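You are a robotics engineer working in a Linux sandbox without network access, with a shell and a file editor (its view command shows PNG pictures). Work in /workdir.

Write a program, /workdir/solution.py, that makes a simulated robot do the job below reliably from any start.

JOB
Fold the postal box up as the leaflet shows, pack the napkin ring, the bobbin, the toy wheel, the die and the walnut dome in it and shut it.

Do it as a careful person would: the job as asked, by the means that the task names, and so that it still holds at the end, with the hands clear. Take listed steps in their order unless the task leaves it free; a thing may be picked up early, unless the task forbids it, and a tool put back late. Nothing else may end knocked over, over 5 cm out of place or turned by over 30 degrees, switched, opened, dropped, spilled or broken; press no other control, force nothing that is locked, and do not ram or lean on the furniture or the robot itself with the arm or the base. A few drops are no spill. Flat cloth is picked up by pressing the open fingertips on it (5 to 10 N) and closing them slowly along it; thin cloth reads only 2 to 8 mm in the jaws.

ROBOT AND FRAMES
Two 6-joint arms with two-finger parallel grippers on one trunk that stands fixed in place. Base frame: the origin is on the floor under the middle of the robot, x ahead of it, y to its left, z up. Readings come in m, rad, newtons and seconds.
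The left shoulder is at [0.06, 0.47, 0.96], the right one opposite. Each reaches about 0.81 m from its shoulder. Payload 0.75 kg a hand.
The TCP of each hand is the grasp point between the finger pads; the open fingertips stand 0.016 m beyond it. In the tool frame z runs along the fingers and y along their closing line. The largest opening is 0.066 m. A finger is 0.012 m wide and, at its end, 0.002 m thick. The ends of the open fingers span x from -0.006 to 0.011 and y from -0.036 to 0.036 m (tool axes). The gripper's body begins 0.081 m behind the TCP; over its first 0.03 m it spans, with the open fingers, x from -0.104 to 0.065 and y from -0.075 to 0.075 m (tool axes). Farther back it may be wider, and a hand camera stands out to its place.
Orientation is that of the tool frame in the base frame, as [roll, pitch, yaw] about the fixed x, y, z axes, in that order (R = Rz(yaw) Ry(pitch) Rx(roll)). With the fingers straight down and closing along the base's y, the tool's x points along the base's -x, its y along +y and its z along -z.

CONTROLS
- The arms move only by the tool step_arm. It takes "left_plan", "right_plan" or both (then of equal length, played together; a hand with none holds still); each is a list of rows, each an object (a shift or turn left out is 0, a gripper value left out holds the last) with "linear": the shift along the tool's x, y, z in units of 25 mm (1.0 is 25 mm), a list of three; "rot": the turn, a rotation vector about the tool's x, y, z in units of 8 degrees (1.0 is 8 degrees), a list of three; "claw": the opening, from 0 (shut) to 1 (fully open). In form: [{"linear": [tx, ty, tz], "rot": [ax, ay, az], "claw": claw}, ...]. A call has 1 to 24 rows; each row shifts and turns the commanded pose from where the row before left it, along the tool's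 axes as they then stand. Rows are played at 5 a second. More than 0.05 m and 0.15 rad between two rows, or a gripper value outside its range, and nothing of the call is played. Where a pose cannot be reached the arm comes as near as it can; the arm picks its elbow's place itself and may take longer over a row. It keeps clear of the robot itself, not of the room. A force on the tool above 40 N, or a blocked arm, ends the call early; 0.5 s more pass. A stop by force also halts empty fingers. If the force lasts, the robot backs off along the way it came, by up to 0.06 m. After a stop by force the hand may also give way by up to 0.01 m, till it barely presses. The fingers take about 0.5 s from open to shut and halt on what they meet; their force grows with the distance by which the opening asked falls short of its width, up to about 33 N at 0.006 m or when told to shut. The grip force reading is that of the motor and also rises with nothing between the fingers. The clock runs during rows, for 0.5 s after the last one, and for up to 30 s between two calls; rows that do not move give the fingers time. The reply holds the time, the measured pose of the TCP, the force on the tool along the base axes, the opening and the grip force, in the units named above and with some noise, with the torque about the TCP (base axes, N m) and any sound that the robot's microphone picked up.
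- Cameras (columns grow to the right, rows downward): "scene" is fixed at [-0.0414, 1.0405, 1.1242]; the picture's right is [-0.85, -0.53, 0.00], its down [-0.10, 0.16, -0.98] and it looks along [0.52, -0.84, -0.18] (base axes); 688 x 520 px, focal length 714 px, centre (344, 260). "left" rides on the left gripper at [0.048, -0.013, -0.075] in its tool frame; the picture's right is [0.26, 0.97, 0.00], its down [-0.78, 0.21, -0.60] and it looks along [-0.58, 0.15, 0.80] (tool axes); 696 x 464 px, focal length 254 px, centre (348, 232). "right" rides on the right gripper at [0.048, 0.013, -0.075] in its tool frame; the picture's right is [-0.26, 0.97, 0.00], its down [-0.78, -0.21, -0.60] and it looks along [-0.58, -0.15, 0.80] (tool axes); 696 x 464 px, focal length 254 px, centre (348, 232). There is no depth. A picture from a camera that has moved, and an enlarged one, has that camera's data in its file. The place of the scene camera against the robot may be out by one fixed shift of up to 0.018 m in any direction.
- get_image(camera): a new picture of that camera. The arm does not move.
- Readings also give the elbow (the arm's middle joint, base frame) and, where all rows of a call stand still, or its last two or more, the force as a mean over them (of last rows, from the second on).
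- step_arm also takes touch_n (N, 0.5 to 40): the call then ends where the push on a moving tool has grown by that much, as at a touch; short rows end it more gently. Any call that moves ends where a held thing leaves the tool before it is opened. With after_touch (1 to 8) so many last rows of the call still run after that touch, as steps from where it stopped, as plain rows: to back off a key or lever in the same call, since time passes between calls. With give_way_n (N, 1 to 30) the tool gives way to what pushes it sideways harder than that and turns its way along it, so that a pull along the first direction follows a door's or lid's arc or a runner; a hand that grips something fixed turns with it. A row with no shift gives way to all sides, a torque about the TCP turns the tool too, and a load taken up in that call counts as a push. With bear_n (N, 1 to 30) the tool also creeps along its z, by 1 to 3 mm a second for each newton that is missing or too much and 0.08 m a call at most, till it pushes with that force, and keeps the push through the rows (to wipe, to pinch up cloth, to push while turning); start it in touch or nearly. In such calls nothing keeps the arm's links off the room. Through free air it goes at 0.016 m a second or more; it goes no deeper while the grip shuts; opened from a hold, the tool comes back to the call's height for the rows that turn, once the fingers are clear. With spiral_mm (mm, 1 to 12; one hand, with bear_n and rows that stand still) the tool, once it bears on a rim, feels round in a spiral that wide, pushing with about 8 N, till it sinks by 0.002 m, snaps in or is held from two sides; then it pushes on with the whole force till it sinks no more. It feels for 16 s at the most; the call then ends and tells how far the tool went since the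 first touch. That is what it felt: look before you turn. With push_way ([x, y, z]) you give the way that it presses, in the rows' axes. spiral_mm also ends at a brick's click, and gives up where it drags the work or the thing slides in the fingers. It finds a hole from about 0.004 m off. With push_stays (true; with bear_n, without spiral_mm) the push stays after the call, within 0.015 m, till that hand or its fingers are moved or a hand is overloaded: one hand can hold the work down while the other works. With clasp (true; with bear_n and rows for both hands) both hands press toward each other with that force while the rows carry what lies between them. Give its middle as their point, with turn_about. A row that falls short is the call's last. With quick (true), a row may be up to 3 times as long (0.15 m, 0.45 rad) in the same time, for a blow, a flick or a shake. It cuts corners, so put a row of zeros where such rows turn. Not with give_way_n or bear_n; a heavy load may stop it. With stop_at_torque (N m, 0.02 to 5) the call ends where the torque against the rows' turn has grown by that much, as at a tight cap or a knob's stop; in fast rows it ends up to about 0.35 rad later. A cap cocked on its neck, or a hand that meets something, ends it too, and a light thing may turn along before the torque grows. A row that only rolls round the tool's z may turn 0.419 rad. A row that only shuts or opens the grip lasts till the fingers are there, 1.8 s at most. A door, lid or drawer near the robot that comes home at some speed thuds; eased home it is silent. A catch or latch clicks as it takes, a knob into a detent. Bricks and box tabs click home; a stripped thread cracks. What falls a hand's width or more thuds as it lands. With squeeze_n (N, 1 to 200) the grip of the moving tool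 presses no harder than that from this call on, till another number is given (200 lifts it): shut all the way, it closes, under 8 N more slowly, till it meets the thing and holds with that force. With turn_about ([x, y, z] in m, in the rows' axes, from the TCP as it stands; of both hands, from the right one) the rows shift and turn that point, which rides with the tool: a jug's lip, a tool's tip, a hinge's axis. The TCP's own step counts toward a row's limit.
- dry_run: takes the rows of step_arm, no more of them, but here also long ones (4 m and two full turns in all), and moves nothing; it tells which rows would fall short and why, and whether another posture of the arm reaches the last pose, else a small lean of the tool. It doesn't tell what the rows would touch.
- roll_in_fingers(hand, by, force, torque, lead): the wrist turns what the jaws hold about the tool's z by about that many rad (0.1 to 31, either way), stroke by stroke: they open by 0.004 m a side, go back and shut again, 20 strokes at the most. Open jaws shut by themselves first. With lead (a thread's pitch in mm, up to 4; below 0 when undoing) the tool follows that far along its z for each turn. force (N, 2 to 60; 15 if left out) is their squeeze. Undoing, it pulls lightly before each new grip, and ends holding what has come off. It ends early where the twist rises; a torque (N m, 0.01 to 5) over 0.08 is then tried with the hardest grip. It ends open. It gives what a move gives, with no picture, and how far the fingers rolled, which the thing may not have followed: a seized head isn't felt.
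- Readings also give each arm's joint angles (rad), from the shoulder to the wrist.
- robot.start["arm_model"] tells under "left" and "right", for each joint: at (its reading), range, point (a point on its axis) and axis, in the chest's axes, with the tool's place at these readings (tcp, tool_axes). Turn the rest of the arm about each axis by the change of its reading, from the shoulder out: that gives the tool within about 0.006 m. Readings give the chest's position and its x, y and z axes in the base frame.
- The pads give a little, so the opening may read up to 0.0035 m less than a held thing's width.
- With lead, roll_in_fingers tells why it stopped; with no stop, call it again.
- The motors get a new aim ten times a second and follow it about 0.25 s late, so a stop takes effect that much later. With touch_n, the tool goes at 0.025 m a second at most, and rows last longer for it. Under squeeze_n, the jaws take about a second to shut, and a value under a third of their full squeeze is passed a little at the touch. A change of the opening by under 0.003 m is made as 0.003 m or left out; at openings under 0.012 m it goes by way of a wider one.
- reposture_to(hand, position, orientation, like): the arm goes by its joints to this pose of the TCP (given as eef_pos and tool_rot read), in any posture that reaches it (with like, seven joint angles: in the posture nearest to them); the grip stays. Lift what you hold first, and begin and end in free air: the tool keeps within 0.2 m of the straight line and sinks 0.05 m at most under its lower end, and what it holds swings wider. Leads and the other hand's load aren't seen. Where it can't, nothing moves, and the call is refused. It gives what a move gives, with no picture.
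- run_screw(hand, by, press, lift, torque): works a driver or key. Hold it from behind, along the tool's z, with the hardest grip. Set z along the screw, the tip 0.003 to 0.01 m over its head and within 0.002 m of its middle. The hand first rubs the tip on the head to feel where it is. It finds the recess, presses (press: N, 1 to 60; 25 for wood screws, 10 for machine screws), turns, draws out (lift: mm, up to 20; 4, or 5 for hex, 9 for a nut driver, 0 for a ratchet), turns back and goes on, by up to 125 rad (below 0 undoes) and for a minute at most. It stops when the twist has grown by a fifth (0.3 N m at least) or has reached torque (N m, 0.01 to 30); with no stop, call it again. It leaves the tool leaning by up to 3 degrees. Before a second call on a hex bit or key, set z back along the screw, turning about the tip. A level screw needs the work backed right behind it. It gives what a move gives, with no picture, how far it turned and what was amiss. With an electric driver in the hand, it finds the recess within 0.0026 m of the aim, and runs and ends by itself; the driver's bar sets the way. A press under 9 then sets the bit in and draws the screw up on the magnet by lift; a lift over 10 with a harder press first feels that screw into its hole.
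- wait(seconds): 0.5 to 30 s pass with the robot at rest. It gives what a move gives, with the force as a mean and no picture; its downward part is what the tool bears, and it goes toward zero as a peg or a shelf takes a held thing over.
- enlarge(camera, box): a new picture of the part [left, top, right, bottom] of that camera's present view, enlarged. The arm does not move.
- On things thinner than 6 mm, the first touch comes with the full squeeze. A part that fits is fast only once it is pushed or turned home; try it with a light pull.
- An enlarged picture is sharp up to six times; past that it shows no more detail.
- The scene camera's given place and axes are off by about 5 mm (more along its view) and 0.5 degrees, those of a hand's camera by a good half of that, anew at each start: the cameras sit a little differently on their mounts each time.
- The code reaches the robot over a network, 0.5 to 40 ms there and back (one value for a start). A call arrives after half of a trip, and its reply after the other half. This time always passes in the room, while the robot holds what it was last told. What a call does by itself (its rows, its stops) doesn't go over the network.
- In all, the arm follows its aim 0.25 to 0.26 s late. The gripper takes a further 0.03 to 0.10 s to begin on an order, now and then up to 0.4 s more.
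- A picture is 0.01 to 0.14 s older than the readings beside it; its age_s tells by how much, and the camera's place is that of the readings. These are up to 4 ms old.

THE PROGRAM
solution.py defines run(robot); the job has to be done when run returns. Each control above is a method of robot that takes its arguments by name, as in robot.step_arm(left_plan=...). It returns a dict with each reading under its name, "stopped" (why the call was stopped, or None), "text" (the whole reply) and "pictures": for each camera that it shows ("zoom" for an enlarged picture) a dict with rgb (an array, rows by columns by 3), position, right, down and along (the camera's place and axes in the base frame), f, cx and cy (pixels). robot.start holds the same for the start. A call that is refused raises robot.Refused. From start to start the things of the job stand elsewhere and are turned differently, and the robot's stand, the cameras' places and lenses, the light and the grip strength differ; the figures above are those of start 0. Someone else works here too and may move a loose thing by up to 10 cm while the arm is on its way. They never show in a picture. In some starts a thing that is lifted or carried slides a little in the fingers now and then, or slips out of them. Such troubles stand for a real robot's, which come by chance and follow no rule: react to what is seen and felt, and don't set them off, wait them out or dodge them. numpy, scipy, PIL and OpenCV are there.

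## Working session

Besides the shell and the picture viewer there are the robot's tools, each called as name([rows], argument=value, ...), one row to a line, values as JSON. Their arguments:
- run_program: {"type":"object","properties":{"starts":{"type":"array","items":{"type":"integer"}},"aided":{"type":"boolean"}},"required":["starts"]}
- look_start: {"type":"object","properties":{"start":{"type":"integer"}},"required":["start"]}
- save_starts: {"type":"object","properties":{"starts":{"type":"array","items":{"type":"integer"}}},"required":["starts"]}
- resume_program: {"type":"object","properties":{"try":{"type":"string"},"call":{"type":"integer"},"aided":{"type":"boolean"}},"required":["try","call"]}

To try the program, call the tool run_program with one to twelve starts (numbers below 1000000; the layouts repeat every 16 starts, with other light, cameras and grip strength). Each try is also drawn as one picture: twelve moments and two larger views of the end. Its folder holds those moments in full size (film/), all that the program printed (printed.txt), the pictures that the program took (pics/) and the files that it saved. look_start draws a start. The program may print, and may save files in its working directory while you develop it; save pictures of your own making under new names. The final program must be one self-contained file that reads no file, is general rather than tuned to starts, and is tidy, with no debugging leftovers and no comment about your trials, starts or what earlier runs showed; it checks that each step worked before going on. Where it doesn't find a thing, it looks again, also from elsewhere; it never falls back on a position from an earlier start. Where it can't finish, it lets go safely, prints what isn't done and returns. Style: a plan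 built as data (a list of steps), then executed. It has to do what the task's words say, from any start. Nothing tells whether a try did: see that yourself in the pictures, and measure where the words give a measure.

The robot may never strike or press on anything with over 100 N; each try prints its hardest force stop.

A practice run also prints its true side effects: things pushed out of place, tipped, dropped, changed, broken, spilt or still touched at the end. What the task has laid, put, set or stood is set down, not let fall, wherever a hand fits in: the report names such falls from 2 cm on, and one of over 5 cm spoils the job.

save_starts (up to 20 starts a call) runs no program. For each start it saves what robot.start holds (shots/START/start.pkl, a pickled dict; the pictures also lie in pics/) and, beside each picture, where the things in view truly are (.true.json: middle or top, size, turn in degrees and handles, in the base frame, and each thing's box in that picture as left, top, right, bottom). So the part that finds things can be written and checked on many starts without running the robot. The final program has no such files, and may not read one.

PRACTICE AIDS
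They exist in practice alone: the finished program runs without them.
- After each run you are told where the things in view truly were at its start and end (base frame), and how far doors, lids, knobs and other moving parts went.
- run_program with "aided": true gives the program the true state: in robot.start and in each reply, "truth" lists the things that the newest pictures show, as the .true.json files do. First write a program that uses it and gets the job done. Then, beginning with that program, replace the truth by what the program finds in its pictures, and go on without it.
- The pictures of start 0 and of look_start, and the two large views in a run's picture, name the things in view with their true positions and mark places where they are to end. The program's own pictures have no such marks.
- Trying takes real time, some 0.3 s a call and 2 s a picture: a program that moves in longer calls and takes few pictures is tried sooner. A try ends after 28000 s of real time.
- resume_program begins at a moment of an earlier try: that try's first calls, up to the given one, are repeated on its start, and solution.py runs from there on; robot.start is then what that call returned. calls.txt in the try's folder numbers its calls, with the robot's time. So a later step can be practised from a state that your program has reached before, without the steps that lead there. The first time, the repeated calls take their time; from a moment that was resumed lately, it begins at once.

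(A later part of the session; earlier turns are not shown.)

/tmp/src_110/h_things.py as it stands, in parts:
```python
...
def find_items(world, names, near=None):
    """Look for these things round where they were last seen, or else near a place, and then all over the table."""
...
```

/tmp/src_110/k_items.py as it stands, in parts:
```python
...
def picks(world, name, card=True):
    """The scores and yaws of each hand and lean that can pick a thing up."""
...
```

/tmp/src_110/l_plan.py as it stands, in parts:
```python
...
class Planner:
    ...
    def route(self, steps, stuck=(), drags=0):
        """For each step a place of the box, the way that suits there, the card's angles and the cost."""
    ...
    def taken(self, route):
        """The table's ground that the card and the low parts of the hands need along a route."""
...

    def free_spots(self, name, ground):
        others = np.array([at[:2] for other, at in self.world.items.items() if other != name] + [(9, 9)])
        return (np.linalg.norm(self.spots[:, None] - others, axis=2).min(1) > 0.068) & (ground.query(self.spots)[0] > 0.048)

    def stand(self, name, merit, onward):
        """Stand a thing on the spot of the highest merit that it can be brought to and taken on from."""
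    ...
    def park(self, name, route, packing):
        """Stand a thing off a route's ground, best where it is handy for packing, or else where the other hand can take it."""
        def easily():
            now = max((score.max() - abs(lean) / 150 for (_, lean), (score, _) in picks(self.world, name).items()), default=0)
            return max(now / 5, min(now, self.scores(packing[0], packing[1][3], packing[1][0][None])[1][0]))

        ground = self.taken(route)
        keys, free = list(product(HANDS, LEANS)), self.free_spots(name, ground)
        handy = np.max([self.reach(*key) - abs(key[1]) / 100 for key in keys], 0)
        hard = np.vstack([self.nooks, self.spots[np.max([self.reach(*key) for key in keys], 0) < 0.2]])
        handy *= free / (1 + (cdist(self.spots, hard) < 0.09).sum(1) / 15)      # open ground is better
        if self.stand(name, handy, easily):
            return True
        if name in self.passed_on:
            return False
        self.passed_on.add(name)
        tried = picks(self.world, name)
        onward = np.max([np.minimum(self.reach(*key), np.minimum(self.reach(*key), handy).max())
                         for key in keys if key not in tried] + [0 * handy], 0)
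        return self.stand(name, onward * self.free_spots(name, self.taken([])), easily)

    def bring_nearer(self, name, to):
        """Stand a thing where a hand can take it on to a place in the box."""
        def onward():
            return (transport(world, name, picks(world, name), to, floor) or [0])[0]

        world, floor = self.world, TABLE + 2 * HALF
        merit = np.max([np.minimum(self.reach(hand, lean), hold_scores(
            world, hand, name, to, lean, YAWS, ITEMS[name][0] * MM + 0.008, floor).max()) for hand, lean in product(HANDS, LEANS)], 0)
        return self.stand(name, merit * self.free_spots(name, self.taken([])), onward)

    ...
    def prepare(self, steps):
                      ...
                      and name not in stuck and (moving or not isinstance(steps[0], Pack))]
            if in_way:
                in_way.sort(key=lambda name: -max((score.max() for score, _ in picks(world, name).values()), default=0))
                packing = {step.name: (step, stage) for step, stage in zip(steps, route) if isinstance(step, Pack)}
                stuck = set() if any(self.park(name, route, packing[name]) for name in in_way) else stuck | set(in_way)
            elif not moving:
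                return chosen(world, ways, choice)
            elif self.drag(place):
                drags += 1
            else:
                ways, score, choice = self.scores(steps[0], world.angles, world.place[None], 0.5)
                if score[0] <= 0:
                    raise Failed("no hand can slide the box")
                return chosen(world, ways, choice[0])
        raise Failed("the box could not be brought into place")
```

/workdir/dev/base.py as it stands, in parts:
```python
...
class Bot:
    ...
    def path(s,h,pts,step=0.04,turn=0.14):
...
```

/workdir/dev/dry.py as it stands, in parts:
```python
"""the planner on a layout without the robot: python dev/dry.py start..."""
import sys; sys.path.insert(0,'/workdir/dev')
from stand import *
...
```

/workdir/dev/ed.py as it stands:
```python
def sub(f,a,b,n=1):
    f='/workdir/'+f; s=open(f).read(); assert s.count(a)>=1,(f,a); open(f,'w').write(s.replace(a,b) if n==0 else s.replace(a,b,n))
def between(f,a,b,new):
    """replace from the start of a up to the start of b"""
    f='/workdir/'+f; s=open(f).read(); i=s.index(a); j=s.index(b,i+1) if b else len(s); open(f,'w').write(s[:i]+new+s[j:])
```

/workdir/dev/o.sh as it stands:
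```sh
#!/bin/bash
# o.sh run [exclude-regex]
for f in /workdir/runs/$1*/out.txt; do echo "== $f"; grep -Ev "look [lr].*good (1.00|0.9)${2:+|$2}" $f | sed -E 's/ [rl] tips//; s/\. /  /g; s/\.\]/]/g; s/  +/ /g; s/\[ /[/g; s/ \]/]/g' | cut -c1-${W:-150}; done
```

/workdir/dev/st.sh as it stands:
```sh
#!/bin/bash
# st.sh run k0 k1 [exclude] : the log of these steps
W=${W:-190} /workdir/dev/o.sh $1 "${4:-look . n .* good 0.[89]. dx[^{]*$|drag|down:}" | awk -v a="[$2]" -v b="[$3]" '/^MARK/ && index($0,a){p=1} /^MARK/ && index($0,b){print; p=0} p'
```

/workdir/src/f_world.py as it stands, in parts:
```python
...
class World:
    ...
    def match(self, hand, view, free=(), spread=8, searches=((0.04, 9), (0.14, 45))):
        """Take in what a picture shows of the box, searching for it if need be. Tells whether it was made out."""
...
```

View /tmp/v.png

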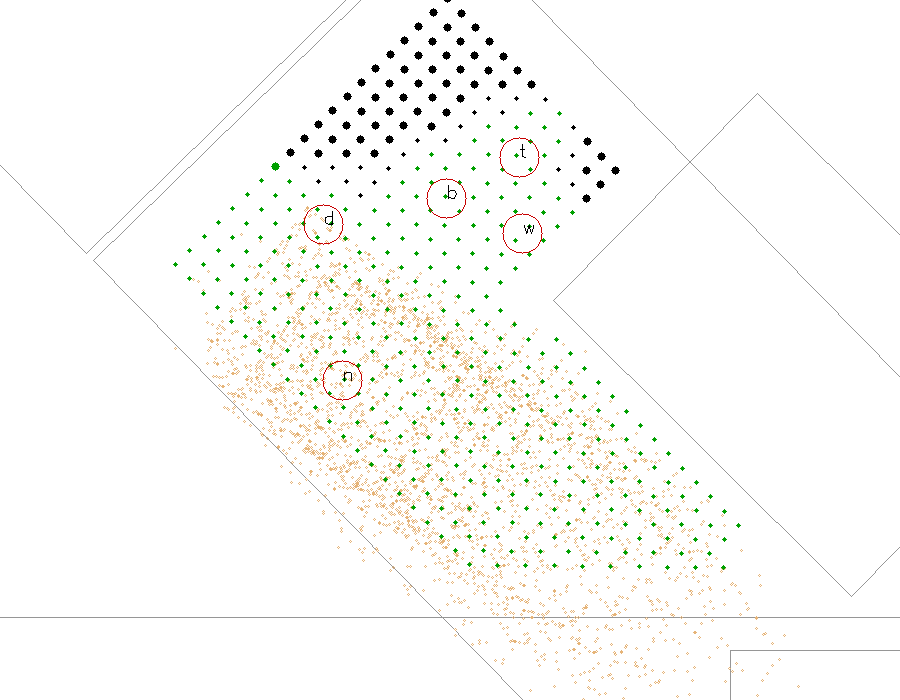

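```bash
cd /workdir; python - <<'E'
import sys; sys.path.insert(0,'/workdir/dev')
from ed import *
f='src/l_plan.py'
sub(f,'''    def free_spots(self, name, ground):
        others = np.array([at[:2] for other, at in self.world.items.items() if other != name] + [(9, 9)])
        return (np.linalg.norm(self.spots[:, None] - others, axis=2).min(1) > 0.068) & (ground.query(self.spots)[0] > 0.048)
''','''    def free_spots(self, name, route=(), apart=0.068):
        others = np.array([at[:2] for other, at in self.world.items.items() if other != name] + [(9, 9)])
        return (cdist(self.spots, others).min(1) > apart) & (self.taken(route).query(self.spots)[0] > 0.048)
''')
between(f,'''        ground = self.taken(route)
        keys, free''','''    def bring_nearer''','''        keys = list(product(HANDS, LEANS))
        reach = np.max([self.reach(*key) for key in keys], 0)
        handy = np.maximum(np.max([self.reach(*key) - abs(key[1]) / 100 for key in keys], 0), 0.25 * reach)
        handy /= 1 + (cdist(self.spots, np.vstack([self.nooks, self.spots[reach < 0.2]])) < 0.09).sum(1) / 15   # open ground is better
        turns = [k for k in range(len(route) - 1, 0, -1) if (route[k][0] != route[k - 1][0]).any()]
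        for stages, apart in [(len(route), 0.068), *((k, 0.057) for k in [len(route), *turns, 1])]:
            if self.stand(name, handy * self.free_spots(name, route[:stages], apart), easily):
                return True
        if name in self.passed_on:
            return False
        self.passed_on.add(name)
        tried, handy = picks(self.world, name), handy * self.free_spots(name, route[:1], 0.057)
        onward = np.max([np.minimum(self.reach(*key), np.minimum(self.reach(*key), handy).max())
                         for key in keys if key not in tried] + [0 * handy], 0)
        return self.stand(name, onward * self.free_spots(name), easily)

''')
sub(f,'merit * self.free_spots(name, self.taken([])), onward)','merit * self.free_spots(name), onward)')
sub(f,'''                drags += 1
''','''                drags += 1
                if stuck:                                       # the card may have pushed these along
                    find_items(world, list(world.items))
''')
E
sed -n '/def stand/,/def bring_nearer/p' src/l_plan.py | head -14
for s in 20 25 26; do grep -B7 -A1 "Trying to fold the lid flap" runs/110_start$s/out.txt | cut -c1-170; done; for s in 18 20 28; do grep -B6 "Trying to fold the right side" runs/110_start$s/out.txt | cut -c1-170; done;  grep -B6 "Trying to fold the inner" runs/110_start26/out.txt | cut -c1-170
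```

```text
    def stand(self, name, merit, onward):
        """Stand a thing on the spot of the highest merit that it can be brought to and taken on from."""
        world, best = self.world, (0, None)
        options, was = picks(world, name), world.items[name]
        can = np.max([np.minimum(score.max(), self.reach(*key)) for key, (score, _) in options.items()] + [0 * merit], 0)
        merit = np.where((can > 0) & (merit > 0), merit + np.minimum(can, 0.6), 0) - np.linalg.norm(self.spots - was[:2], axis=1)
        for k in np.argsort(-merit)[:40]:
            choice = merit[k] > 0 and best[0] < 0.5 and transport(world, name, options, self.spots[k])
            if choice:
                world.items[name] = np.r_[self.spots[k], choice[4]]
                best = max(best, (min(choice[0], onward()), k), key=lambda option: option[0])
                world.items[name] = was
        return best[1] is not None and carry(world, name, self.spots[best[1]])

   T 671 {lid flap: 9}
  doubt 6.3  671 look r n 368 good 0.96 dx [-4.5 -1.   0.2] err [6.  0.3] -0.7 {'lid flap': (10, 9)}
  route from [0.373 0.314] 48 -> here right cost 0.00 score 1.30 {'most': 44} (-1, 0)
  674 look r n 74 good 0.99 dx [1.9 0.1 0.1] err [ 4.7 -0.7] -0.7 {'lid flap': (10, 9)}
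 678 touch: r tips [-266.4 -1.1 1.3] [-331.8 -0.9 -1.3] lag [1.8 1. 0.6] F [-6. -0. 9.] w 65.5/66.0 sq 0
 681 down: r tips [-265.5 -1.1 1.2] [-324.1 -1.2 -1.6] lag [-1.5 0.2 0.9] F [ 5. -0. 36.] w 58.7/60.0 sq 0
   STOP 682 stopped in row 1 (right hand): the force on the tool passed its limit at 43 N (the readings are from after the stop); th
Trying to fold the lid flap to 25 degrees: a move of the right arm was stopped in row 1 (right hand): the force on the tool passed its limit at 43 N (the readings are fro
   T 687 {box: (0.482, 0.04, 49.0, 0)}
   T 703 {lid flap: 10, box: (0.499, 0.026, 48.0, 0)}
  doubt 6.1  703 look r n 218 good 0.99 dx [-3.7  1.1  0.2] err [ 3.  -5.6] -0.7 {'lid flap': (11, 10)}
  route from [0.371 0.339] 47 -> here right cost 0.00 score 1.30 {'most': 44} (-1, 0)
  705 look r n 69 good 1.00 dx [ 0.5 -0.6 -0.1] err [ 2.4 -5.4] -0.7 {'lid flap': (11, 10)}
 709 touch: r tips [-263.8 -0.7 1.6] [-328.8 -0.6 -1.9] lag [-0.8 0.6 -0.7] F [-2. -2. 11.] w 65.1/66.0 sq 0
 712 down: r tips [-266.1 -0.9 0.3] [-326.9 -0.9 -2.3] lag [1.6 0.3 0.2] F [-8. 1. 34.] w 60.8/62.0 sq 0
   STOP 713 stopped in row 1 (right hand): the force on the tool passed its limit at 44 N (the readings are from after the stop); th
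Trying to fold the lid flap to 25 degrees: a move of the right arm was stopped in row 1 (right hand): the force on the tool passed its limit at 44 N (the readings are fro
   T 718 {lid flap: 11}
MARK 739 1369s 1133s  [18] fold the left lid wing to 88 degrees
MARK 739 1369s 1133s  [19] fold the lid flap to 25 degrees
  route from [0.332 0.327] 54 -> here right cost 0.00 score 1.30 {'most': 44} (-1, 0)
  742 look r n 70 good 1.00 dx [ 0.5 -0.4  0.2] err [0.1 1.2] 0.5 {'lid flap': (1, 0)}
 746 touch: r tips [-265.5 -0.8 0.3] [-331.3 -0.7 -2.3] lag [0.9 0.7 1.5] F [-1. 1. 4.] w 65.8/66.0 sq 0
 749 down: r tips [-266.2 -1.3 0.3] [-326.8 -1.2 -2.3] lag [0. 0.6 1.6] F [-7. -0. 34.] w 60.6/61.9 sq 0
   STOP 750 stopped in row 1 (right hand): the force on the tool passed its limit at 40 N (the readings are from after the stop); th
Trying to fold the lid flap to 25 degrees: a move of the right arm was stopped in row 1 (right hand): the force on the tool passed its limit at 40 N (the readings are fro
  doubt 5.9  755 look r n 126 good 0.99 dx [-1.3  0.3 -0.2] err [0.2 1. ] 0.5 {'lid flap': (2, 0)}
 111 pry 3 58.1: r tips [ -1.2 119.7 3. ] [-0.9 61.8 -0. ] lag [-0.2 0.1 1.7] F [ 5. 9. 29.] w 58.0/48.6 sq 8
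 112 pry 15 55.2: r tips [ -1.5 115.7 14.2] [-1.1 62. 0.3] lag [ 0. -0.3 1.7] F [ 9. 8. 24.] w 55.4/48.6 sq 9
 113 pry 24 52.4: r tips [ -1.9 110.1 20.9] [-1.8 64.6 1. ] lag [ 0.5 -1.4 1.9] F [ 3. 10. 26.] w 49.7/45.5 sq 10
 114 pry 33 46.1: r tips [ -2.9 104.3 25.4] [-2.7 66.8 1.3] lag [ 1.4 -4.3 1.6] F [-1. 11. 28.] w 44.6/40.1 sq 11
 115 roll 39 98 34.0: r tips [ -2.8 101.7 28.3] [-2.5 69.2 1.5] lag [ 1.2 -9.8 -1.2] F [-3. 8. 27.] w 42.1/34.0 sq 10
   STOP 116 stopped in row 3 (right hand): the force on the tool passed its limit at 40 N (the readings are from after the stop); th
Trying to fold the right side to 24 degrees: a move of the right arm was stopped in row 3 (right hand): the force on the tool passed its limit at 40 N (the readings are f
 83 touch: r tips [ -0.2 129.6 -6. ] [-0.4 64.1 1.1] lag [ 0.3 -1.1 0.4] F [-0. -0. 12.] w 65.9/66.0 sq 0
 86 down: r tips [ -0.6 127. -5.2] [-0.1 64. 1. ] lag [ 0.1 -1. 0.4] F [ 3. 3. 21.] w 63.3/61.0 sq 0
 88 pry -0 59.7: r tips [ -0.6 123.6 0.4] [-0.2 63.9 1.2] lag [-0.1 -0.1 0.6] F [ 3. 9. 20.] w 59.7/50.1 sq 15
 89 pry 8 58.9: r tips [ -0.4 122.1 9.2] [-0.1 64. 1.2] lag [-0. -0.1 0.7] F [ 3. 10. 32.] w 58.7/50.1 sq 15
 90 pry 17 57.3: r tips [ -0.5 118.9 18. ] [-0.1 63.9 1.7] lag [-0.1 -0.3 0.6] F [ 8. 9. 27.] w 57.4/50.1 sq 9
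   STOP 91 stopped in row 3 (right hand): the force on the tool passed its limit at 41 N (the readings are from after the stop); th
Trying to fold the right side to 24 degrees: a move of the right arm was stopped in row 3 (right hand): the force on the tool passed its limit at 41 N (the readings are f
 156 roll 36 150 26.8: r tips [-1.6 55.1 18.9] [-2. 32. 1.9] lag [ 0.7 -2.1 0.4] F [ 3. 1. 21.] w 28.7/26.8 sq 6
 157 crush: r tips [-1.5 54.3 16.7] [-1.2 28.1 4.9] lag [ 0.3 -0.6 -0.7] F [ 0. 2. 20.] w 28.7/28.7 sq 6
 158 crush: r tips [-1.5 54.1 16.2] [-1.5 27.5 4.6] lag [ 0.4 -0.3 -0.3] F [-0. 3. 21.] w 29.0/28.7 sq 6
 159 crush: r tips [-1.4 53.9 16. ] [-1.4 27.3 4.5] lag [ 0.3 -0.2 -0.2] F [ 1. 4. 20.] w 29.0/28.7 sq 6
 160 crush: r tips [-1.4 53.6 15.8] [-1.4 27.3 4.3] lag [ 0.3 -0. 0. ] F [ 0. 3. 18.] w 28.7/28.7 sq 5
   STOP 161 stopped in row 5 (right hand): the force on the tool passed its limit at 40 N (the readings are from after the stop); th
Trying to fold the right side to 84 degrees: a move of the right arm was stopped in row 5 (right hand): the force on the tool passed its limit at 40 N (the readings are f
   T 347 {left side: 87, left back ear: 89}
  347 look l n 38 good 1.00 dx [ 0.5 -1.4  0.3] err [1.1 0.2] 0.7 {'wall top': (0, 0), 'inner wall': (0, 0)}
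 351 touch: l tips [180.2 1.5 -1.9] [114.3 1.6 0.9] lag [ 0.3 -1.5 1.5] F [ 0. -0. 8.] w 65.9/66.0 sq 0
 354 down: l tips [178. 1.6 -2. ] [115. 1.6 0.6] lag [-0.8 -0.1 1.8] F [ 1. -3. 21.] w 63.0/62.8 sq 0
 356 pry 1 60.6: l tips [175.4 2.6 2.3] [114.8 2.2 0.9] lag [ 0.8 -0.7 1.7] F [ 7. -0. 20.] w 60.6/51.2 sq 15
   STOP 357 stopped in row 3 (left hand): the force on the tool passed its limit at 46 N (the readings are from after the stop); the
Trying to fold the inner wall to 16 degrees: a move of the left arm was stopped in row 3 (left hand): the force on the tool passed its limit at 46 N (the readings are fro
```

```bash
cd /workdir; sed -n 110,269p src/i_fold.py
```

```text
        self.harder = 0.0                                       # too light a pinch drops the edge, too hard slides the card

    def done(self, world):
        return bend(world.angles, self.name) >= self.least

    def result(self, angles):
        return self.left_at(angles, self.aim)

    def left_at(self, angles, degrees):
        """The card's angles after a stroke. The flat walls bend a side's ears back as it goes over."""
        ears = {NAMES[k]: -13 * DEG for k in CARRIED[self.name][1:] if self.stiff}
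        return bent({**angles, **ears}, self.name, max(degrees, bend(angles, self.name)))

    def reach(self, start):
        """Where the outer tip passes the edge and comes down, the opening, the first tilt and the stroke's last angle."""
        passing = self.length * cos(start) + 4 + 2 * sin(start)
        out = passing - 4 * self.stiff
        opening = 66 if self.stiff else min(66, out + self.length + 2)
        end = 150 if self.stiff else 180 if opening - out > 0.85 * self.length else 135
        if self.exact:
            end = min(end, (self.aim + self.extra - springs_back(self.name, 0)) / 0.585 + 4)
        return passing, out, opening, -np.arcsin(3 / opening) / DEG, end

    def ways(self, angles):
        start = bend(angles, self.name)
        passing, out, opening, first, end = self.reach(start)
        pin, ways = opening - out, []
        others = panel_solids(angles, 8 * MM, [NAMES[k] for k in CARRIED[self.name]])
        near = panel_solids(angles, 3 * MM, [NAMES[k] for k in CARRIED[self.name]] + ["wall top"])
        rims = edge_points(angles, ~np.isin(EDGE_PANEL, CARRIED[self.name]))[0]
        tilts = (44, 39, 34) if start < 50 else (40, 35, 30) if self.stiff else (35, 30)
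        places = (0,) if "wall" in self.name else (0, 25, -25)
        for most, along, flip, lean in product(tilts, places, (1, -1), (0, 10, -10, 20, -20, 30, -30)):
            jaws = Jaws(self.name, angles, along, flip, lean)
            last = min(end, most + 90)
            poses = [jaws.outer(first, opening, passing, 60), jaws.outer(first, opening, out),
                     jaws.inner(most * 0.6, opening - 10, -pin), jaws.inner(most, jaw_gap(self.length, last, pin, most), -pin)]
            gap = min(distance(rims, hand_solids(*pose)[:len(HAND_BLOCKS)]).min() for pose in poses[1:]) / MM
            cost = (abs(lean) / 40) ** 2 + abs(along) / 250 + (tilts[0] - most) / 35 + max(0, 12 - gap) / 40
            way = Way(poses, cost, [jaws.at, jaws.at - jaws.out * pin * MM], jaws=jaws, most=most)
            if gap > 6 and way.room(others, near) > 0:
                ways.append(way)
        return ways

    def do(self, world, way):
        arm, jaws, length = world.arms[way.hand], way.jaws, self.length
        passing, out, opening, tilt, end = self.reach(bend(world.angles, self.name))
        world.travel(arm.hand, world.to_base(jaws.outer(tilt, opening, passing, 60)))
        world.look(arm.hand, self.panels)
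        start = angle = bend(world.angles, self.name)
        if self.done(world):
            return
        passing, out, opening, tilt, end = self.reach(start)
        landing = world.to_base((jaws.at + jaws.out * out * MM, np.eye(3)))[0]
        under = 4 * (start < 10 and distance(landing, [world.table]) > 14 * MM)     # beyond the table's edge
        tilt -= np.arcsin(under / opening) / DEG
        finger = -jaws.flip * (1 if under else 0.4)
        pose = world.to_base(jaws.outer(tilt, opening, out, -1.5 - under))
        arm.move([world.to_base(jaws.outer(tilt, opening, passing, 30)), raised(pose, 12 * MM)], free=True)
        arm.settle(*raised(pose, 9 * MM)[:2], tries=1)
        arm.move([pose], step=3 * MM, rest=0)
        arm.bear(pose, 11, finger, (1,))
        jaws, opening = jaws.landed(world, arm), arm.width / MM
        pin = -jaws.tip(world, arm, -1)[0]
        note(world, arm, "touch")
        pose, arm.opening = world.to_base(jaws.inner(tilt, opening, -pin)), arm.width
        if start - tilt < 38:
            pose = world.to_base(jaws.inner(tilt, min(opening - 3.1, jaw_gap(length, start, pin, tilt) + 1), -pin))
            arm.press([pose], 11, finger, squeeze_n=8)
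            arm.boost = min(arm.boost, 3)
        arm.bear(pose, 26 if start - tilt < 38 else 20, finger, (0.8, 1))
        note(world, arm, "down")
        pin = -jaws.tip(world, arm, -1)[0]
        inner = -pin
        if start - tilt < 38:
            tilt, angle, pin, inner = self.pry(world, arm, jaws, start, tilt, pin, way.most)
        if angle - tilt > 33:
            tilt, angle = self.roll(world, arm, jaws, tilt, angle, pin, inner, end, way.most)
        opening, inner = min(66, arm.width / MM + 8), jaws.tip(world, arm, -1)[0]
        arm.opening = arm.width + MM
        arm.press([world.to_base(jaws.inner(tilt, opening, inner))], 12, -jaws.flip)
        arm.move([world.to_base(jaws.inner(tilt, opening, inner, 10)), world.to_base(jaws.inner(0, 66, inner, 60))],
                 step=10 * MM, spin=5 * DEG)
        world.angles = self.left_at(world.angles, springs_back(self.name, angle))
        world.disturbed()
        was = world.to_base((jaws.at, np.eye(3)))[0]
        world.inspect(arm.hand, self.panels)
        if bend(world.angles, self.name) < 5:
            slid = (world.point_in_box(was) - jaws.at) @ jaws.out > 3 * MM
            self.harder = -2 if slid or self.harder > 4 else self.harder + 2.5
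        if start > 50:
            self.extra = np.clip(self.extra + self.aim - bend(world.angles, self.name), 0, 12)

    def pry(self, world, arm, jaws, start, first, pin, most):
        """Pinch the edge lightly and tilt the hand about the inner tip."""
        def gap(t):
            return jaw_gap(self.length, following(self.length, pin, start, first, t), pin, t)

        squeeze, tilt = 17 + max(43 - self.length, 0) / 4 + self.harder * (start < 5) - 0.3 * (start - first), first
        arm.grip((gap(first) - 10) * MM, squeeze_n=squeeze)
        for _ in range(3):
            if arm.squeeze < 0.6 * squeeze:
                arm.grip(arm.opening)
        inner, inwards = jaws.tip(world, arm, -1)[0], -box_frame(world.place)[1] @ jaws.out
        pin += np.clip(arm.width / MM - gap(first) + 1.5, -8, 0)
        tilts = prying(self.length, pin, start, first, most)
        for part in np.array_split(tilts, max(1, len(tilts) // 3)):
            off = arm.width / MM - gap(tilt)
            shut = min(arm.opening, (gap(part[-1]) + off - 6) * MM)
            shut = arm.opening if arm.opening - shut < 0.1 * MM else min(shut, arm.opening - 3.1 * MM)
            arm.play([(arm.joints_for(*world.to_base(jaws.inner(t, gap(t) + off, inner))[:2]), shut, 28, -jaws.flip,
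                       inwards * np.interp(t - first, (0, 3, 8, 28), (0, 6, 6, 4))) for t in part],
                     squeeze_n=max(4, squeeze - 0.5 * max(0, part.mean() - 8)))
            arm.adapt(28)
            tilt = part[-1]
            note(world, arm, f"pry {tilt:.0f} {gap(tilt) + off:.1f}", 2)
            lost = arm.width / MM - gap(tilt) - off
            if lost < -3 and arm.squeeze > 7 and arm.width > arm.opening + 2 * MM:      # the card has slid, but is still held
                pin, squeeze = pin + lost, squeeze - 3
            elif lost < -4:
                break
        return tilt, following(self.length, pin, start, first, tilt), pin, inner

    def roll(self, world, arm, jaws, tilt, angle, pin, inner, end, most):
        """Close the fingers to take the panel over, then let it come back slowly."""
        def at(t, a, tight=1.5):
            gap = min(66, jaw_gap(self.length, a, pin, t))
            return *world.to_base(jaws.inner(t, gap - tight / 2, inner))[:2], max(gap - tight, 0) * MM

        angles = np.arange(angle, max(end, angle + 1))
        angle = angles[np.argmin([abs(jaw_gap(self.length, a, pin, tilt) - arm.width / MM) for a in angles])]
        arm.opening, path, passed = arm.width, rolling(self.length, pin, tilt, angle, max(end, angle + 1), most), []
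        for part in np.array_split(path, (len(path) + 3) // 4):
            arm.press([at(*step) for step in part], 21 if part[-1][1] < 162 else 13, -jaws.flip, squeeze_n=12, spin=5 * DEG)
            passed += list(part)
            note(world, arm, f"roll {part[-1][0]:.0f} {part[-1][1]:.0f} {arm.opening / MM:.1f}", 2)
            if arm.width - arm.opening > 5 * MM:
                break
        peak, arm.opening = passed[-1][1], arm.width
        if self.stiff and peak > 140:
            peak = self.crush(world, arm, jaws, passed[-1][0])
        loose = max(max(t for t, _ in passed) + 35, springs_back(self.name, peak) + 8)
        back = [step for step in passed[::-1] if step[1] > loose][1::2]
        back.append((back[-1][0] if back else passed[-1][0], min(loose, peak)))
        arm.boost = min(arm.boost, 2)
        arm.press([at(*step, 0) for step in back], 15, -jaws.flip, spin=6 * DEG, step=8 * MM)
        return back[-1][0], peak

    def crush(self, world, arm, jaws, tilt):
        """Bear on the panel with the outer fingertip alone. Gives the angle that it goes to."""
        out, up = jaws.tip(world, arm, 1)
        pose = world.to_base(jaws.outer(tilt - 12, arm.width / MM, out - 1.5, up - 3))
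        arm.boost = 0.0
        for force in (20, 25 + self.extra / 3, 28 + self.extra / 3, 28 + self.extra / 3):
            if arm.force[2] < 28:
                arm.press([pose], force, jaws.flip, squeeze_n=22, spin=6.5 * DEG)
                arm.boost = min(arm.boost, 3)
                note(world, arm, "crush")
        out, up = jaws.tip(world, arm, 1)
        return np.arctan2(up - 3, out) / DEG
```

```bash
cd /workdir; cat > dev/att.py <<'E'
"""attempts per step"""
import sys,re,glob
for f in sorted(sum((glob.glob(f'/workdir/runs/{r}*/out.txt') for r in sys.argv[1:]),[])):
    k=None; n={}
    for l in open(f):
        m=re.match(r'MARK \d+ .*\[(\d+)\]',l)
        if m: k=int(m[1]); n[k]=0
        elif k is not None and (re.search(r' touch: ',l) and k in(0,1,2,3,4,5,10,12,15,16,17,18,19,20) or re.search(' wedged: ',l) and k in(11,13,14) or re.search(' pin: ',l) and k in(6,7,8,9,21,22,28) or re.search(r' packed ',l) and 23<=k<=27): n[k]+=1
    print(f.split('/')[3][:12].ljust(12),' '.join(f'{v:2}' for v in n.values()))
print(' '*12,' '.join(f'{v:2}' for v in range(30)))
E
python dev/att.py 105 110; dev/st.sh 110_start20 19 21 'spot\|drag\|route\|roll' | grep -v "look" | cut -c1-150 | head -40
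```

```text
105_start16   3  1  1  2  1  1  1  1  1  1  1  1  1  1  2  1  1  2  0  1  1  1  1  0  0  0  0  0  1  0  0
105_start17   1  1  1  1  1  1  1  1  1  1  1  1  2  2  1  2  0  2  0  1  1  1  1  0
105_start19   1  1  1  2  1  1  1  1  1  1  2  1  2  1  1  2  0  2  0  1  1  1  1
105_start21   1  1  1  1  1  1  1  1  1  1  1  1  2  1  1  3  1  2  1  1  1  1  1  0  0  0  0  0  1  0  0
105_start22   1  1  1  2  1  1  1  1  1  1  2  1  2  1  2  5
105_start30   1  1  1  3  1  1  1  1  1  1  1  1  2  1  1  2  0  2  1  1  1  1  1  0  0  0  0  0  2
110_start18   2  1  1  1  1  1  1  1  1  1  2  1  2  2  6
110_start20   2  1  1  1  1  1  1  1  1  1  1  1  2  1  1  2  0  2  0  3  0  1  1  1  1  1  1  1  1  0  0
110_start23   1  1  1  1  1  1  1  1  1  1  3  1  2  1  1  2  0  2  0  1  1  1  1  0
110_start24   1  1  1  1  1  1  1  1  1  1  2  1  1  1  6
110_start25   1  1  1  2  1  1  1  1  1  1  2  1  2  1  1  3  0  3  0  4  0  1  1  1  1  1  1  1  1  0  0
110_start26   1  1  1  2  1  1  1  1  1  1  3  1  2  1  1  2  1  2  0  2  1  1  1  1  1  1  1  1  1  0  0
110_start27   2  1  1  2  1  1  1  1  1  1  2  1  2  1  2  3  0  2  1  1  1  1  1  1  1  1  1  1  1  0  0
110_start28   2  1  1  2  1  1  1  1  1  1  2  1  2  1  1  3  0  3  1  1  0  1  1  1  1  1  1  1  1  0  0
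              0  1  2  3  4  5  6  7  8  9 10 11 12 13 14 15 16 17 18 19 20 21 22 23 24 25 26 27 28 29
MARK 652 1211s 1039s [19] fold the lid flap to 25 degrees
 route from [0.369 0.313] 49 -> here right cost 0.00 score 1.30 {'most': 44} (-1, 0)
 660 touch: [-265.1 0.1 1.4] [-330.8 0.3 -1.2] lag [0.5 -0.2 1] F [-0 -0 5] w 65.7/66.0 sq 0
 663 down: [-265.1 -0.5 1.2] [-327.2 -0.3 -1.2] lag [-0.1 0.6 1.2] F [-5 -1 31] w 62.1/62.3 sq 0
 665 pry 3 60.3: [-265.4 -0 1.3] [-325.5 0.2 5] lag [-0 0.1 1.2] F [-9 -2 23] w 60.2/51.3 sq 15
 666 pry 15 58.0: [-268.9 0 1.7] [-320.1 -0 15.1] lag [1.1 0.2 1.9] F [-8 0 25] w 53.0/51.3 sq 12
 T 671 {lid flap: 9}
 route from [0.373 0.314] 48 -> here right cost 0.00 score 1.30 {'most': 44} (-1, 0)
 678 touch: [-266.4 -1.1 1.3] [-331.8 -0.9 -1.3] lag [1.8 1 0.6] F [-6 -0 9] w 65.5/66.0 sq 0
 681 down: [-265.5 -1.1 1.2] [-324.1 -1.2 -1.6] lag [-1.5 0.2 0.9] F [5 -0 36] w 58.7/60.0 sq 0
 STOP 682 stopped in row 1 (right hand): the force on the tool passed its limit at 43 N (the readings are from after the stop); th
Trying to fold the lid flap to 25 degrees: a move of the right arm was stopped in row 1 (right hand): the force on the tool passed its limit at 43 N (
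 T 687 {box: (0.482, 0.04, 49.0, 0)}
 items toy 2.2 0.93 [-1 1.1] die 3.0 0.91 [1 1.6] wal 3.3 0.88 [-0 4.1] bob 5.5 0.82 [-1 2.6] nap 6.9 0.78 [-1 0.6]
 route from [0.375 0.312] 49 -> here right cost 0.06 score 1.24 {'most': 44} (1, -10)
 699 touch: [-330.5 -1 -0.3] [-264.7 -1 2.7] lag [0.3 0.9 -0.6] F [-1 -2 12] w 65.9/66.0 sq 0
 702 down: [-327.4 -1.1 -0.4] [-266 -0.9 1.9] lag [1.1 0 -0] F [-9 -0 26] w 61.4/61.6 sq 0
 704 pry 3 58.5: [-323.6 -1.1 4.6] [-265.2 -0.9 2] lag [-1.2 -0.1 0.5] F [-13 0 25] w 58.5/49.3 sq 13
 705 pry 12 56.4: [-320.2 -1.2 13.7] [-264.8 -1.1 2.3] lag [-1.7 0.1 0.2] F [-10 1 23] w 56.6/49.3 sq 13
 706 pry 21 53.2: [-315.4 -1.1 20.7] [-264.8 -0.9 2.5] lag [-1.1 0 0.5] F [-8 -0 28] w 53.8/46.2 sq 10
 707 pry 30 49.2: [-307.6 -1.1 26.7] [-264.5 -0.9 2.7] lag [-1.8 0 0.5] F [-8 1 26] w 49.4/43.1 sq 4
 708 roll 37 88 40.6: [-303.6 -0.8 28.9] [-270.7 -1.2 3.2] lag [3.8 0 -0.1] F [-10 -1 26] w 41.8/40.6 sq 10
 STOP 709 stopped in row 4 (right hand): the held thing left the tool; the commanded pose is now the measured one
 711 roll 44 105 33.2: [-290 -1.3 25.3] [-267.3 -1.6 3.3] lag [-0.1 0.5 1] F [-8 -1 15] w 31.7/33.2 sq 0
 T 716 {lid flap: 57}
MARK 716 1330s 1128s [20] fold the lid flap to 50 degrees
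MARK 716 1330s 1128s [21] lift the lid
```

```bash
cd /workdir; sed -n '/    def send/,/    def press/p' src/d_arm.py; sed -n '/    def bear/,$p' src/d_arm.py | head -30
```

```text
    def send(self, rows, **options):
        """Play rows and give the row that they were stopped in, if any. A stop leaves both arms without their aims."""
        reply, other = self.robot.step_arm(**{self.hand + "_plan": rows}, **options), self.other
        self.read(reply)
        other.read(reply)
        stopped, aim = reply["stopped"], other.command
        if stopped:
            self.goal, self.opening = self.q.copy(), self.width
            for arm in (self, other):
                arm.guess_command(sag(arm.q) / 2)
        elif any("out of reach" in key for key in reply):       # the aim has been cut short too
            short = np.linalg.norm(self.pose(self.goal)[0] - self.pose()[0])
            self.goal = self.q.copy()
            self.guess_command(self.lead)
            if short > 0.03:
                raise Stopped(f"the {self.hand} arm could not go on")
        if self.load and (self.width < self.load[1] - 5 * MM or "left the tool" in (stopped or "")):
            name, self.load = self.load[0], None
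            raise Failed(f"the {name} slipped out")
        if not stopped:
            return None
        if "left the tool" not in stopped:
            if f"({other.hand} hand)" not in stopped or other.eased > 2:
                other.goal = other.q.copy()
                raise Stopped(f"a move of the {self.hand} arm was {stopped}")
            other.eased, aim = other.eased + 1, raised(aim, 3 * MM)
        other.send(other.rows_to(*aim, other.opening))
        row = re.search(r"row (\d+)", stopped)
        return int(row[1]) if row else len(rows)

    def play(self, path, **options):
        """Go through a list of aims. Card that leaves the fingers is no reason to stay stopped."""
        path = list(path)
        while path:
            rows, ends = [], []
            while len(ends) < len(path) and len(rows) < 19:
                rows += self.rows(*path[len(ends)])
                ends.append(len(rows))
            row = self.send(rows, **options)
            del path[:len(ends) if row is None else np.searchsorted(ends, row)]

    def line(self, poses, opening, step, spin):
        """Joint angles and openings along straight lines through poses, each (p, R) or (p, R, opening)."""
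        (p0, R0), o0, path = self.pose(self.goal), self.opening, []
        for p, R, *given in poses:
            o = given[0] if given else o0 if opening is None else opening
            w = turn_of(R0.T @ R)
            n = int(max(np.linalg.norm(p - p0) / step, np.linalg.norm(w) / spin)) + 1
            for t in np.arange(1, n + 1) / n:
                q = self.joints_for(p0 + (p - p0) * t, R0 @ turn(w * t))
                if np.isnan(q).any():
                    raise Failed(f"out of the {self.hand} arm's reach")
                path.append((q, o if t == 1 else o0 + (o - o0) * t))
            p0, R0, o0 = p, R, o
        return path

    def learn(self, start):
        """After a move in free air, share the miss out between the bias and the command that is on record."""
        if np.linalg.norm(self.pose(self.goal)[0] - self.pose()[0]) > 0.028:
            self.goal = self.q.copy()
            self.guess_command(self.lead)
            raise Failed(f"the {self.hand} arm fell short")
        (p, _, J), centre, lever = forward(self.hand, self.q), shoulder(self.hand), np.eye(6)
        lever[:3, 3:] = -skew(p - centre)
        H = np.c_[-np.linalg.lstsq(J, lever, rcond=0.01)[0], np.eye(6)]
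        moved = (np.abs(self.q - start) > 0.004) & (np.abs(self.sense) == 1)
        noise = np.array([1.5, 3, 3, 2.5, 2.5, 2.5]) * np.where(moved, 1e-3, 2e-3)
        gain = self.doubt @ H.T @ np.linalg.inv(H @ self.doubt @ H.T + np.diag(noise ** 2))
        shift, spin, bias = np.split(gain @ np.clip(self.goal - self.q, -0.03, 0.03), [3, 6])
        self.command = centre + shift + turn(spin) @ (self.command[0] - centre), turn(spin) @ self.command[1]
        self.doubt = self.doubt - gain @ H @ self.doubt + np.diag([0.1 * MM] * 3 + [3e-4] * 3 + [0] * 6) ** 2
        self.bias = self.bias + bias
        self.forget(0.1)

    def move(self, poses, opening=None, step=6 * MM, spin=3 * DEG, rest=1, free=False, **options):
        """Go along straight lines through true tool poses."""
        start, path = self.q, self.line(poses, opening, step, spin)
        self.trim, self.boost = np.zeros(6), 0.0
        self.play(path + path[-1:] * rest, **options)
        if free:
            self.learn(start)

    def press(self, poses, force, finger=0, opening=None, step=6 * MM, spin=3 * DEG, shove=np.zeros(3), **options):
    def bear(self, pose, force, finger=0, shares=(0.5, 0.85, 1)):
        """Build up a press at one pose. What the resting joints' friction holds back comes once they move."""
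        for share in shares:
            self.press([pose], force * share, finger)
            self.boost = min(self.boost, 3)
            if self.force[2] > force - 2:
                break

    def adapt(self, force):
        J, miss = forward(self.hand, self.q)[2], self.goal - self.q
        miss -= np.linalg.lstsq(J, np.eye(6)[2] * (J[2] @ miss), rcond=0.01)[0]
        self.trim = np.clip(self.trim + 0.6 * miss, -0.06, 0.06)
        self.boost = np.clip(self.boost + 0.6 * (force - self.force[2]), -14, 14)

    def swing(self, postures, opening=None):
        """A move by the joints, in free air."""
        corners = np.array([self.goal, *np.atleast_2d(postures)])
        if np.isnan(corners).any():
            raise Failed(f"out of the {self.hand} arm's reach")
        start, self.trim = self.q, np.zeros(6)
        way = np.r_[0, np.cumsum((np.abs(np.diff(corners, axis=0)) * [1, 1, 1, 0.6, 0.6, 0.6]).max(1) + 1e-9)]
        n = int(way[-1] / 0.07) + 2
        at = way[-1] * (1 - np.cos(np.pi * np.r_[1:n + 1, n] / n)) / 2
        opening = self.opening if opening is None else opening
        self.play([(np.array([np.interp(s, way, joint) for joint in corners.T]), opening) for s in at])
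        self.learn(start)

    def settle(self, p, R, within=0.8 * MM, tries=3):
        """Come to rest at a pose in free air."""
        for _ in range(tries):
```

```bash
cd /workdir; sed -n '/^class Raise/,$p' src/j_two.py
```

```text
class Raise:
    """Push the lid from behind with shut fingertips till the back wall stands."""

    tries = 5
    what = "raise the back wall"
    panels = ["back wall", "lid"]

    def done(self, world):
        return lid_height(world.angles) > 75 and bend(world.angles, "back wall") > 22

    def result(self, angles):
        return {**angles, "back wall": 34 * DEG, "lid": 0.0}

    @staticmethod
    def pose(back, lid, flip, side, lean, off=0.0):
        """The pose that holds the lid at these angles, or stays so many mm behind it."""
        E, t = panel_frames({"back wall": back * DEG, "lid": lid * DEG})["lid"]
        slope, inset = min(lean - (11.5 if flip < 0 else 20), 90 - back - lid), np.interp(back + lid, (100, 140), (28, 95))
        at = E @ (-292.4, 0, -1.5) * MM + t + (inset * np.array([sin(slope), 0, -cos(slope)]) - off * X_) * MM
        R = turn(X_ * side * DEG) @ axes(leaning(lean * DEG, -X_), flip * Y_)
        return at - R @ (TIP - X_ * flip * 4.8 * MM), R, 6 * MM

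    @staticmethod
    def course(angles):
        """The back wall's and the lid's angles along the way."""
        back, lid = bend(angles, "back wall"), bend(angles, "lid")
        return np.linspace((back, lid), (88, max(lid, 11) + 10 * (lid > 20)), int((88 - back) / 5) + 2)

    def swings(self, angles, course, leans):
        """The hand's figures, poses and cost for each way to push the lid along a course."""
        for hand in product((1, -1), (0, 15, -15, 28, -28), leans):
            first = self.pose(*course[0], *hand, 32)
            poses = [raised(first, 0.05), first, *(self.pose(*step, *hand) for step in course[::-4][::-1])]
            yield hand, poses, (hand[1] / 55) ** 2 + (hand[2] < leans[0]) * 0.15 + (hand[0] > 0) * 0.1

    @staticmethod
    def passed(angles, course):
        return [solid for back, lid in course[::-4]
                for solid in panel_solids({**angles, "back wall": back * DEG, "lid": lid * DEG}, 10 * MM)]

    def ways(self, angles):
        course, solids = self.course(angles), panel_solids(angles, 6 * MM)
        holders = pins([(0, 0, 1.5), (25, 0, 1.5)], self.passed(angles, course), panel_solids(angles, 4 * MM))
        ways = [Way(poses, cost, [(-0.08, 0, 0), (0.08, 0, 0)], figures=hand)
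                for hand, poses, cost in self.swings(angles, course, (34, 24))]
        return [way.held_by("back", holders) for way in ways if way.room(solids) > 0]

    def push(self, world, way):
        """Pin the box and push the lid along its course. Gives the hand's poses as a function, and the last angles."""
        arm = world.arms[way.hand]

        def at(step, off=0.0):
            return world.to_base(self.pose(*step, *way.figures, off))

        course = self.course(world.angles)
        take_places(world, way, raised(at(course[0], 32), 0.05), 22)
        arm.move([at(course[0], 32)], step=10 * MM, free=True)
        for part in np.array_split(course, 2):
            arm.move([at(step) for step in part], step=16 * MM, rest=0)
            note(world, arm, f"swing {part[-1].round()}", 2)
        return at, course[-1]

    def do(self, world, way):
        arm, (at, last) = world.arms[way.hand], self.push(world, way)
        back = np.linspace(last, (42, 0), 9)[1:]
        arm.move([at(step) for step in back] + [at(back[-1], 15), raised(at(back[-1], 15), 0.05)], step=20 * MM)
        unpin(world, way.holders[0])
        world.angles = self.result(world.angles)
        world.disturbed()
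        world.inspect(arm.hand, self.panels)


class Shut(Raise):
    """Lay the lid over, brace the box from behind, and tuck the flap in. Its spring is what holds the lid."""

    what = "shut the lid"
    LEVEL = np.linspace((88, 48), (88, 70), 6)[1:]              # the lid's way on once the box is no longer pinned

    def done(self, world):
        return lid_height(world.angles) < 76

    def result(self, angles):
        return {**angles, **dict.fromkeys(["back wall", "lid", "lid flap"], 90 * DEG)}

    @staticmethod
    def laid(angles):
        """Whether the lid has been laid over before. Pushed again, it would bring its wings down behind the ears."""
        return bend(angles, "lid") > 27

    def course(self, angles):
        rising = Raise.course(angles)
        if self.laid(angles):
            return rising * [1, 0] + [0, bend(angles, "lid")]
        return np.vstack([rising, np.linspace(rising[-1], (88, 48), 8)[1:]])

    @staticmethod
    def bracing(flip, side, behind=0.0, up=0.0):
        """One fingertip on the table and the other at the back wall."""
        R = turn(X_ * side * DEG) @ axes(leaning(32 * DEG, -X_), flip * np.array([cos(32), 0, sin(32)]))
        at = np.array([-138.5 - behind, 0, up - 1.5 + 4.8 * abs(sin(side))]) * MM
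        at[1] -= 0.056 * flip * R[1, 1]
        return at - R @ (TIP - Y_ * flip * 0.028), R, 0.056

    @staticmethod
    def tucking(flip, lean, slope, beyond, off=0.0, dip=22.6, opening=52):
        """One fingertip on the lid, which has this slope, and the other before the flap, so far beyond its crease."""
        E, t = panel_frames({"back wall": 88 * DEG, "lid": (92 - slope) * DEG})["lid"]
        R = axes(E @ (sin(dip), 0, cos(dip)), flip * E @ (-cos(dip), 0, sin(dip))) @ turn(Y_ * lean * DEG)
        at = E @ (-244.4 - beyond, 0, -1.5 - off - 4.8 * abs(sin(lean))) * MM + t
        return at - R @ (TIP - Y_ * flip * opening * MM / 2), R, opening * MM

    @staticmethod
    def landing(slope, off=0.0):
        """The figures for tucking with which the hand stands upright over the lid."""
        return slope, 30, off, slope + 0.6, np.interp(slope, (22, 45), (52, 66))

    def ways(self, angles):
        course, solids, ways = self.course(angles), panel_solids(self.result(angles), 6 * MM), []
        holders = pins([(83.2, v, 44.5) for v in (0, 35, -35)], self.passed(angles, course),
                       panel_solids(angles, 4 * MM, FRONT + NAMES[1:7]))
        first = self.landing(92 - course[-1, 1] if self.laid(angles) else 22, 4)
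        tuckers = [Way([raised(self.tucking(*hand, *first), 0.04),
                        *(self.tucking(*hand, *at) for at in ((17, -5), (9, -5), (0, -5, 0, -6, 66), (17, 29)))],
                       (hand[1] / 55) ** 2, [(0.08, 0, 0)], figures=hand)
                   for hand in product((1, -1), range(-30, 31, 10))]
        for (hand, poses, cost), flip in product(self.swings(angles, course, (32,)), (1, -1)):
            n, brace = len(poses), (flip, hand[1] * 0.7)
            poses = [*poses, self.pose(*self.LEVEL[-1], *hand), self.bracing(*brace, 15, 50), self.bracing(*brace)]
            if self.laid(angles):
                n, poses = 3, [self.bracing(*brace, 35, 50), self.bracing(*brace, 35), poses[-1]]
            way = Way(poses, cost, [(-0.14, 0, 0), (0.08, 0, 0)], figures=hand, brace=brace)
            if way.room(solids) > 0:
                ways.append(way.held_by("back", holders, slice(n)).held_by("back", tuckers, slice(min(n, len(poses) - 1), None)))
        return ways

    def do(self, world, way):
        arm, (holder, tucker), laid = world.arms[way.hand], way.holders, self.laid(world.angles)

        def tucking(*figures):
            return world.to_base(self.tucking(*tucker.figures, *figures))

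        if laid:
            take_places(world, way, world.to_base(way.pose(0)), 22)
            self.brace(world, arm, way, 35)
            unpin(world, holder)
        else:
            at, _ = self.push(world, way)
            unpin(world, holder)
            arm.move([at(step) for step in self.LEVEL], step=6 * MM)
            note(world, arm, "level", 2)
        world.angles = {**world.angles, "back wall": 88 * DEG, "lid": world.angles["lid"] if laid else 70 * DEG}
        world.disturbed(3 * MM, DEG)
        slope = 92 - bend(world.angles, "lid")
        world.travel(tucker.hand, raised(tucking(*self.landing(slope, 4)), 0.04))
        world.look(tucker.hand, ["lid", "lid flap"])
        arm.other.move([raised(tucking(*self.landing(slope, 4)), 0.01)], step=10 * MM, free=True)
        arm.other.move([*(tucking(*self.landing(s)) for s in np.linspace(slope, 22, 5)), tucking(17, 29)], step=6 * MM)
        note(world, arm.other, "on lid", 2)
        world.angles["lid"] = 75 * DEG
        if not laid:
            (p, R), forwards = arm.pose(arm.goal), level(world.place[2])
            arm.move([(p + UP * 0.015 - forwards * 0.008, R), (p + UP * 0.03 - forwards * 0.07, R)], step=12 * MM)
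            arm.swing(arm.joints_for(*world.to_base(self.bracing(*way.brace, 15, 50))[:2]), 0.056)
            self.brace(world, arm, way, 12)
        self.tuck(world, arm.other, tucking, tucker.figures[0])
        p, R = arm.pose()
        arm.move([(p + UP * 0.006, R), (p + UP * 0.07 - level(world.place[2]) * 0.03, R)], step=12 * MM)
        world.rest(arm.hand)
        p, R = arm.other.pose()
        arm.other.move([(p + UP * 0.02, R)], step=3 * MM)
        note(world, arm.other, "off", 2)
        arm.other.move([(p + UP * 0.05 + level(world.place[2]) * 0.02, R)], step=8 * MM)
        world.angles = self.result(world.angles)
        world.disturbed()
        world.inspect(tucker.hand, self.panels)

    def brace(self, world, arm, way, behind):
        def at(*figures):
            return world.to_base(self.bracing(*way.brace, *figures))

        arm.move([at(behind, 7)], step=10 * MM, free=True)
        arm.settle(*at(behind - 10, 6)[:2], tries=1)
        arm.move([at(2, 6), at()], step=3 * MM, rest=0)
        arm.bear(at(), 24, -way.brace[0])
        note(world, arm, "braced", 2)
        world.place[:] += level(world.place[2]) * (world.point_in_box(arm.tip(way.brace[0]))[0] + 0.0895)

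    @staticmethod
    def tuck(world, arm, at, finger):
        back = -level(world.place[2])
        for beyond, force in (((24, 18, 13), 1), ((9, 5), 4), ((1, -2), 6), ((-5,), 7)):
            arm.trace([at(17, b) for b in beyond], finger, back * force - UP * 1.5, most=9)
            note(world, arm, f"tuck {beyond[-1]}")
        arm.insist(at(17, -5), finger, back * 7 - UP * 1.5)
        note(world, arm, "tucked", 2)
        for slopes in ((15, 13, 11), (9,)):
            arm.trace([at(slope, -5) for slope in slopes], finger, back * 7 - UP * 1.5, most=9)
        arm.insist(at(9, -5), finger, back * 7 - UP * 1.5)
        note(world, arm, "entered", 2)
        arm.trim = np.zeros(6)
        arm.trace([at(9, -5, 0, dip, opening) for dip, opening in ((21, 56), (18, 61), (14, 66), (9, 66), (4, 66))],
                  -finger, -UP * 2, most=4)
        note(world, arm, "clear", 2)
        for slopes in ((7, 5, 3), (2, 1)):
            arm.trace([at(slope, -5, 0, slope - 6, 66) for slope in slopes], -finger, -UP * 5, most=6)
        arm.insist(at(1, -5, 0, -5, 66), -finger, -UP * 5)
        note(world, arm, "home", 2)


class Home:
    """Press the lid down till it is flush with the walls."""

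    tries = 5
    what = "press the lid home"
    panels = ["back wall", "lid"]

    def done(self, world):
        return lid_height(world.angles) < 49

    def result(self, angles):
        return {**angles, "back wall": 90 * DEG, "lid": 90 * DEG}

    def ways(self, angles):
        return pins([(40, v, 42.5) for v in (0, 25, -25)], panel_solids(angles, 8 * MM), ())

    def do(self, world, way):
        arm = world.arms[way.hand]
        world.travel(arm.hand, world.to_base(way.pose(0)))
        pose = world.to_base(way.pose(1))
        arm.settle(*raised(pose, 38 * MM)[:2], tries=1)
        for heights in (range(32, 7, -4), (6, 3, 0)):
            arm.trace([raised(pose, up * MM) for up in heights], 0, -UP * 4, most=6)
        arm.insist(pose, 0, -UP * 4)
        note(world, arm, "home", 2)
        arm.move([raised(pose, 0.02), raised(pose, 0.06)])
        world.angles = self.result(world.angles)
        world.disturbed(2 * MM, DEG)
        world.inspect(arm.hand, self.panels)
```

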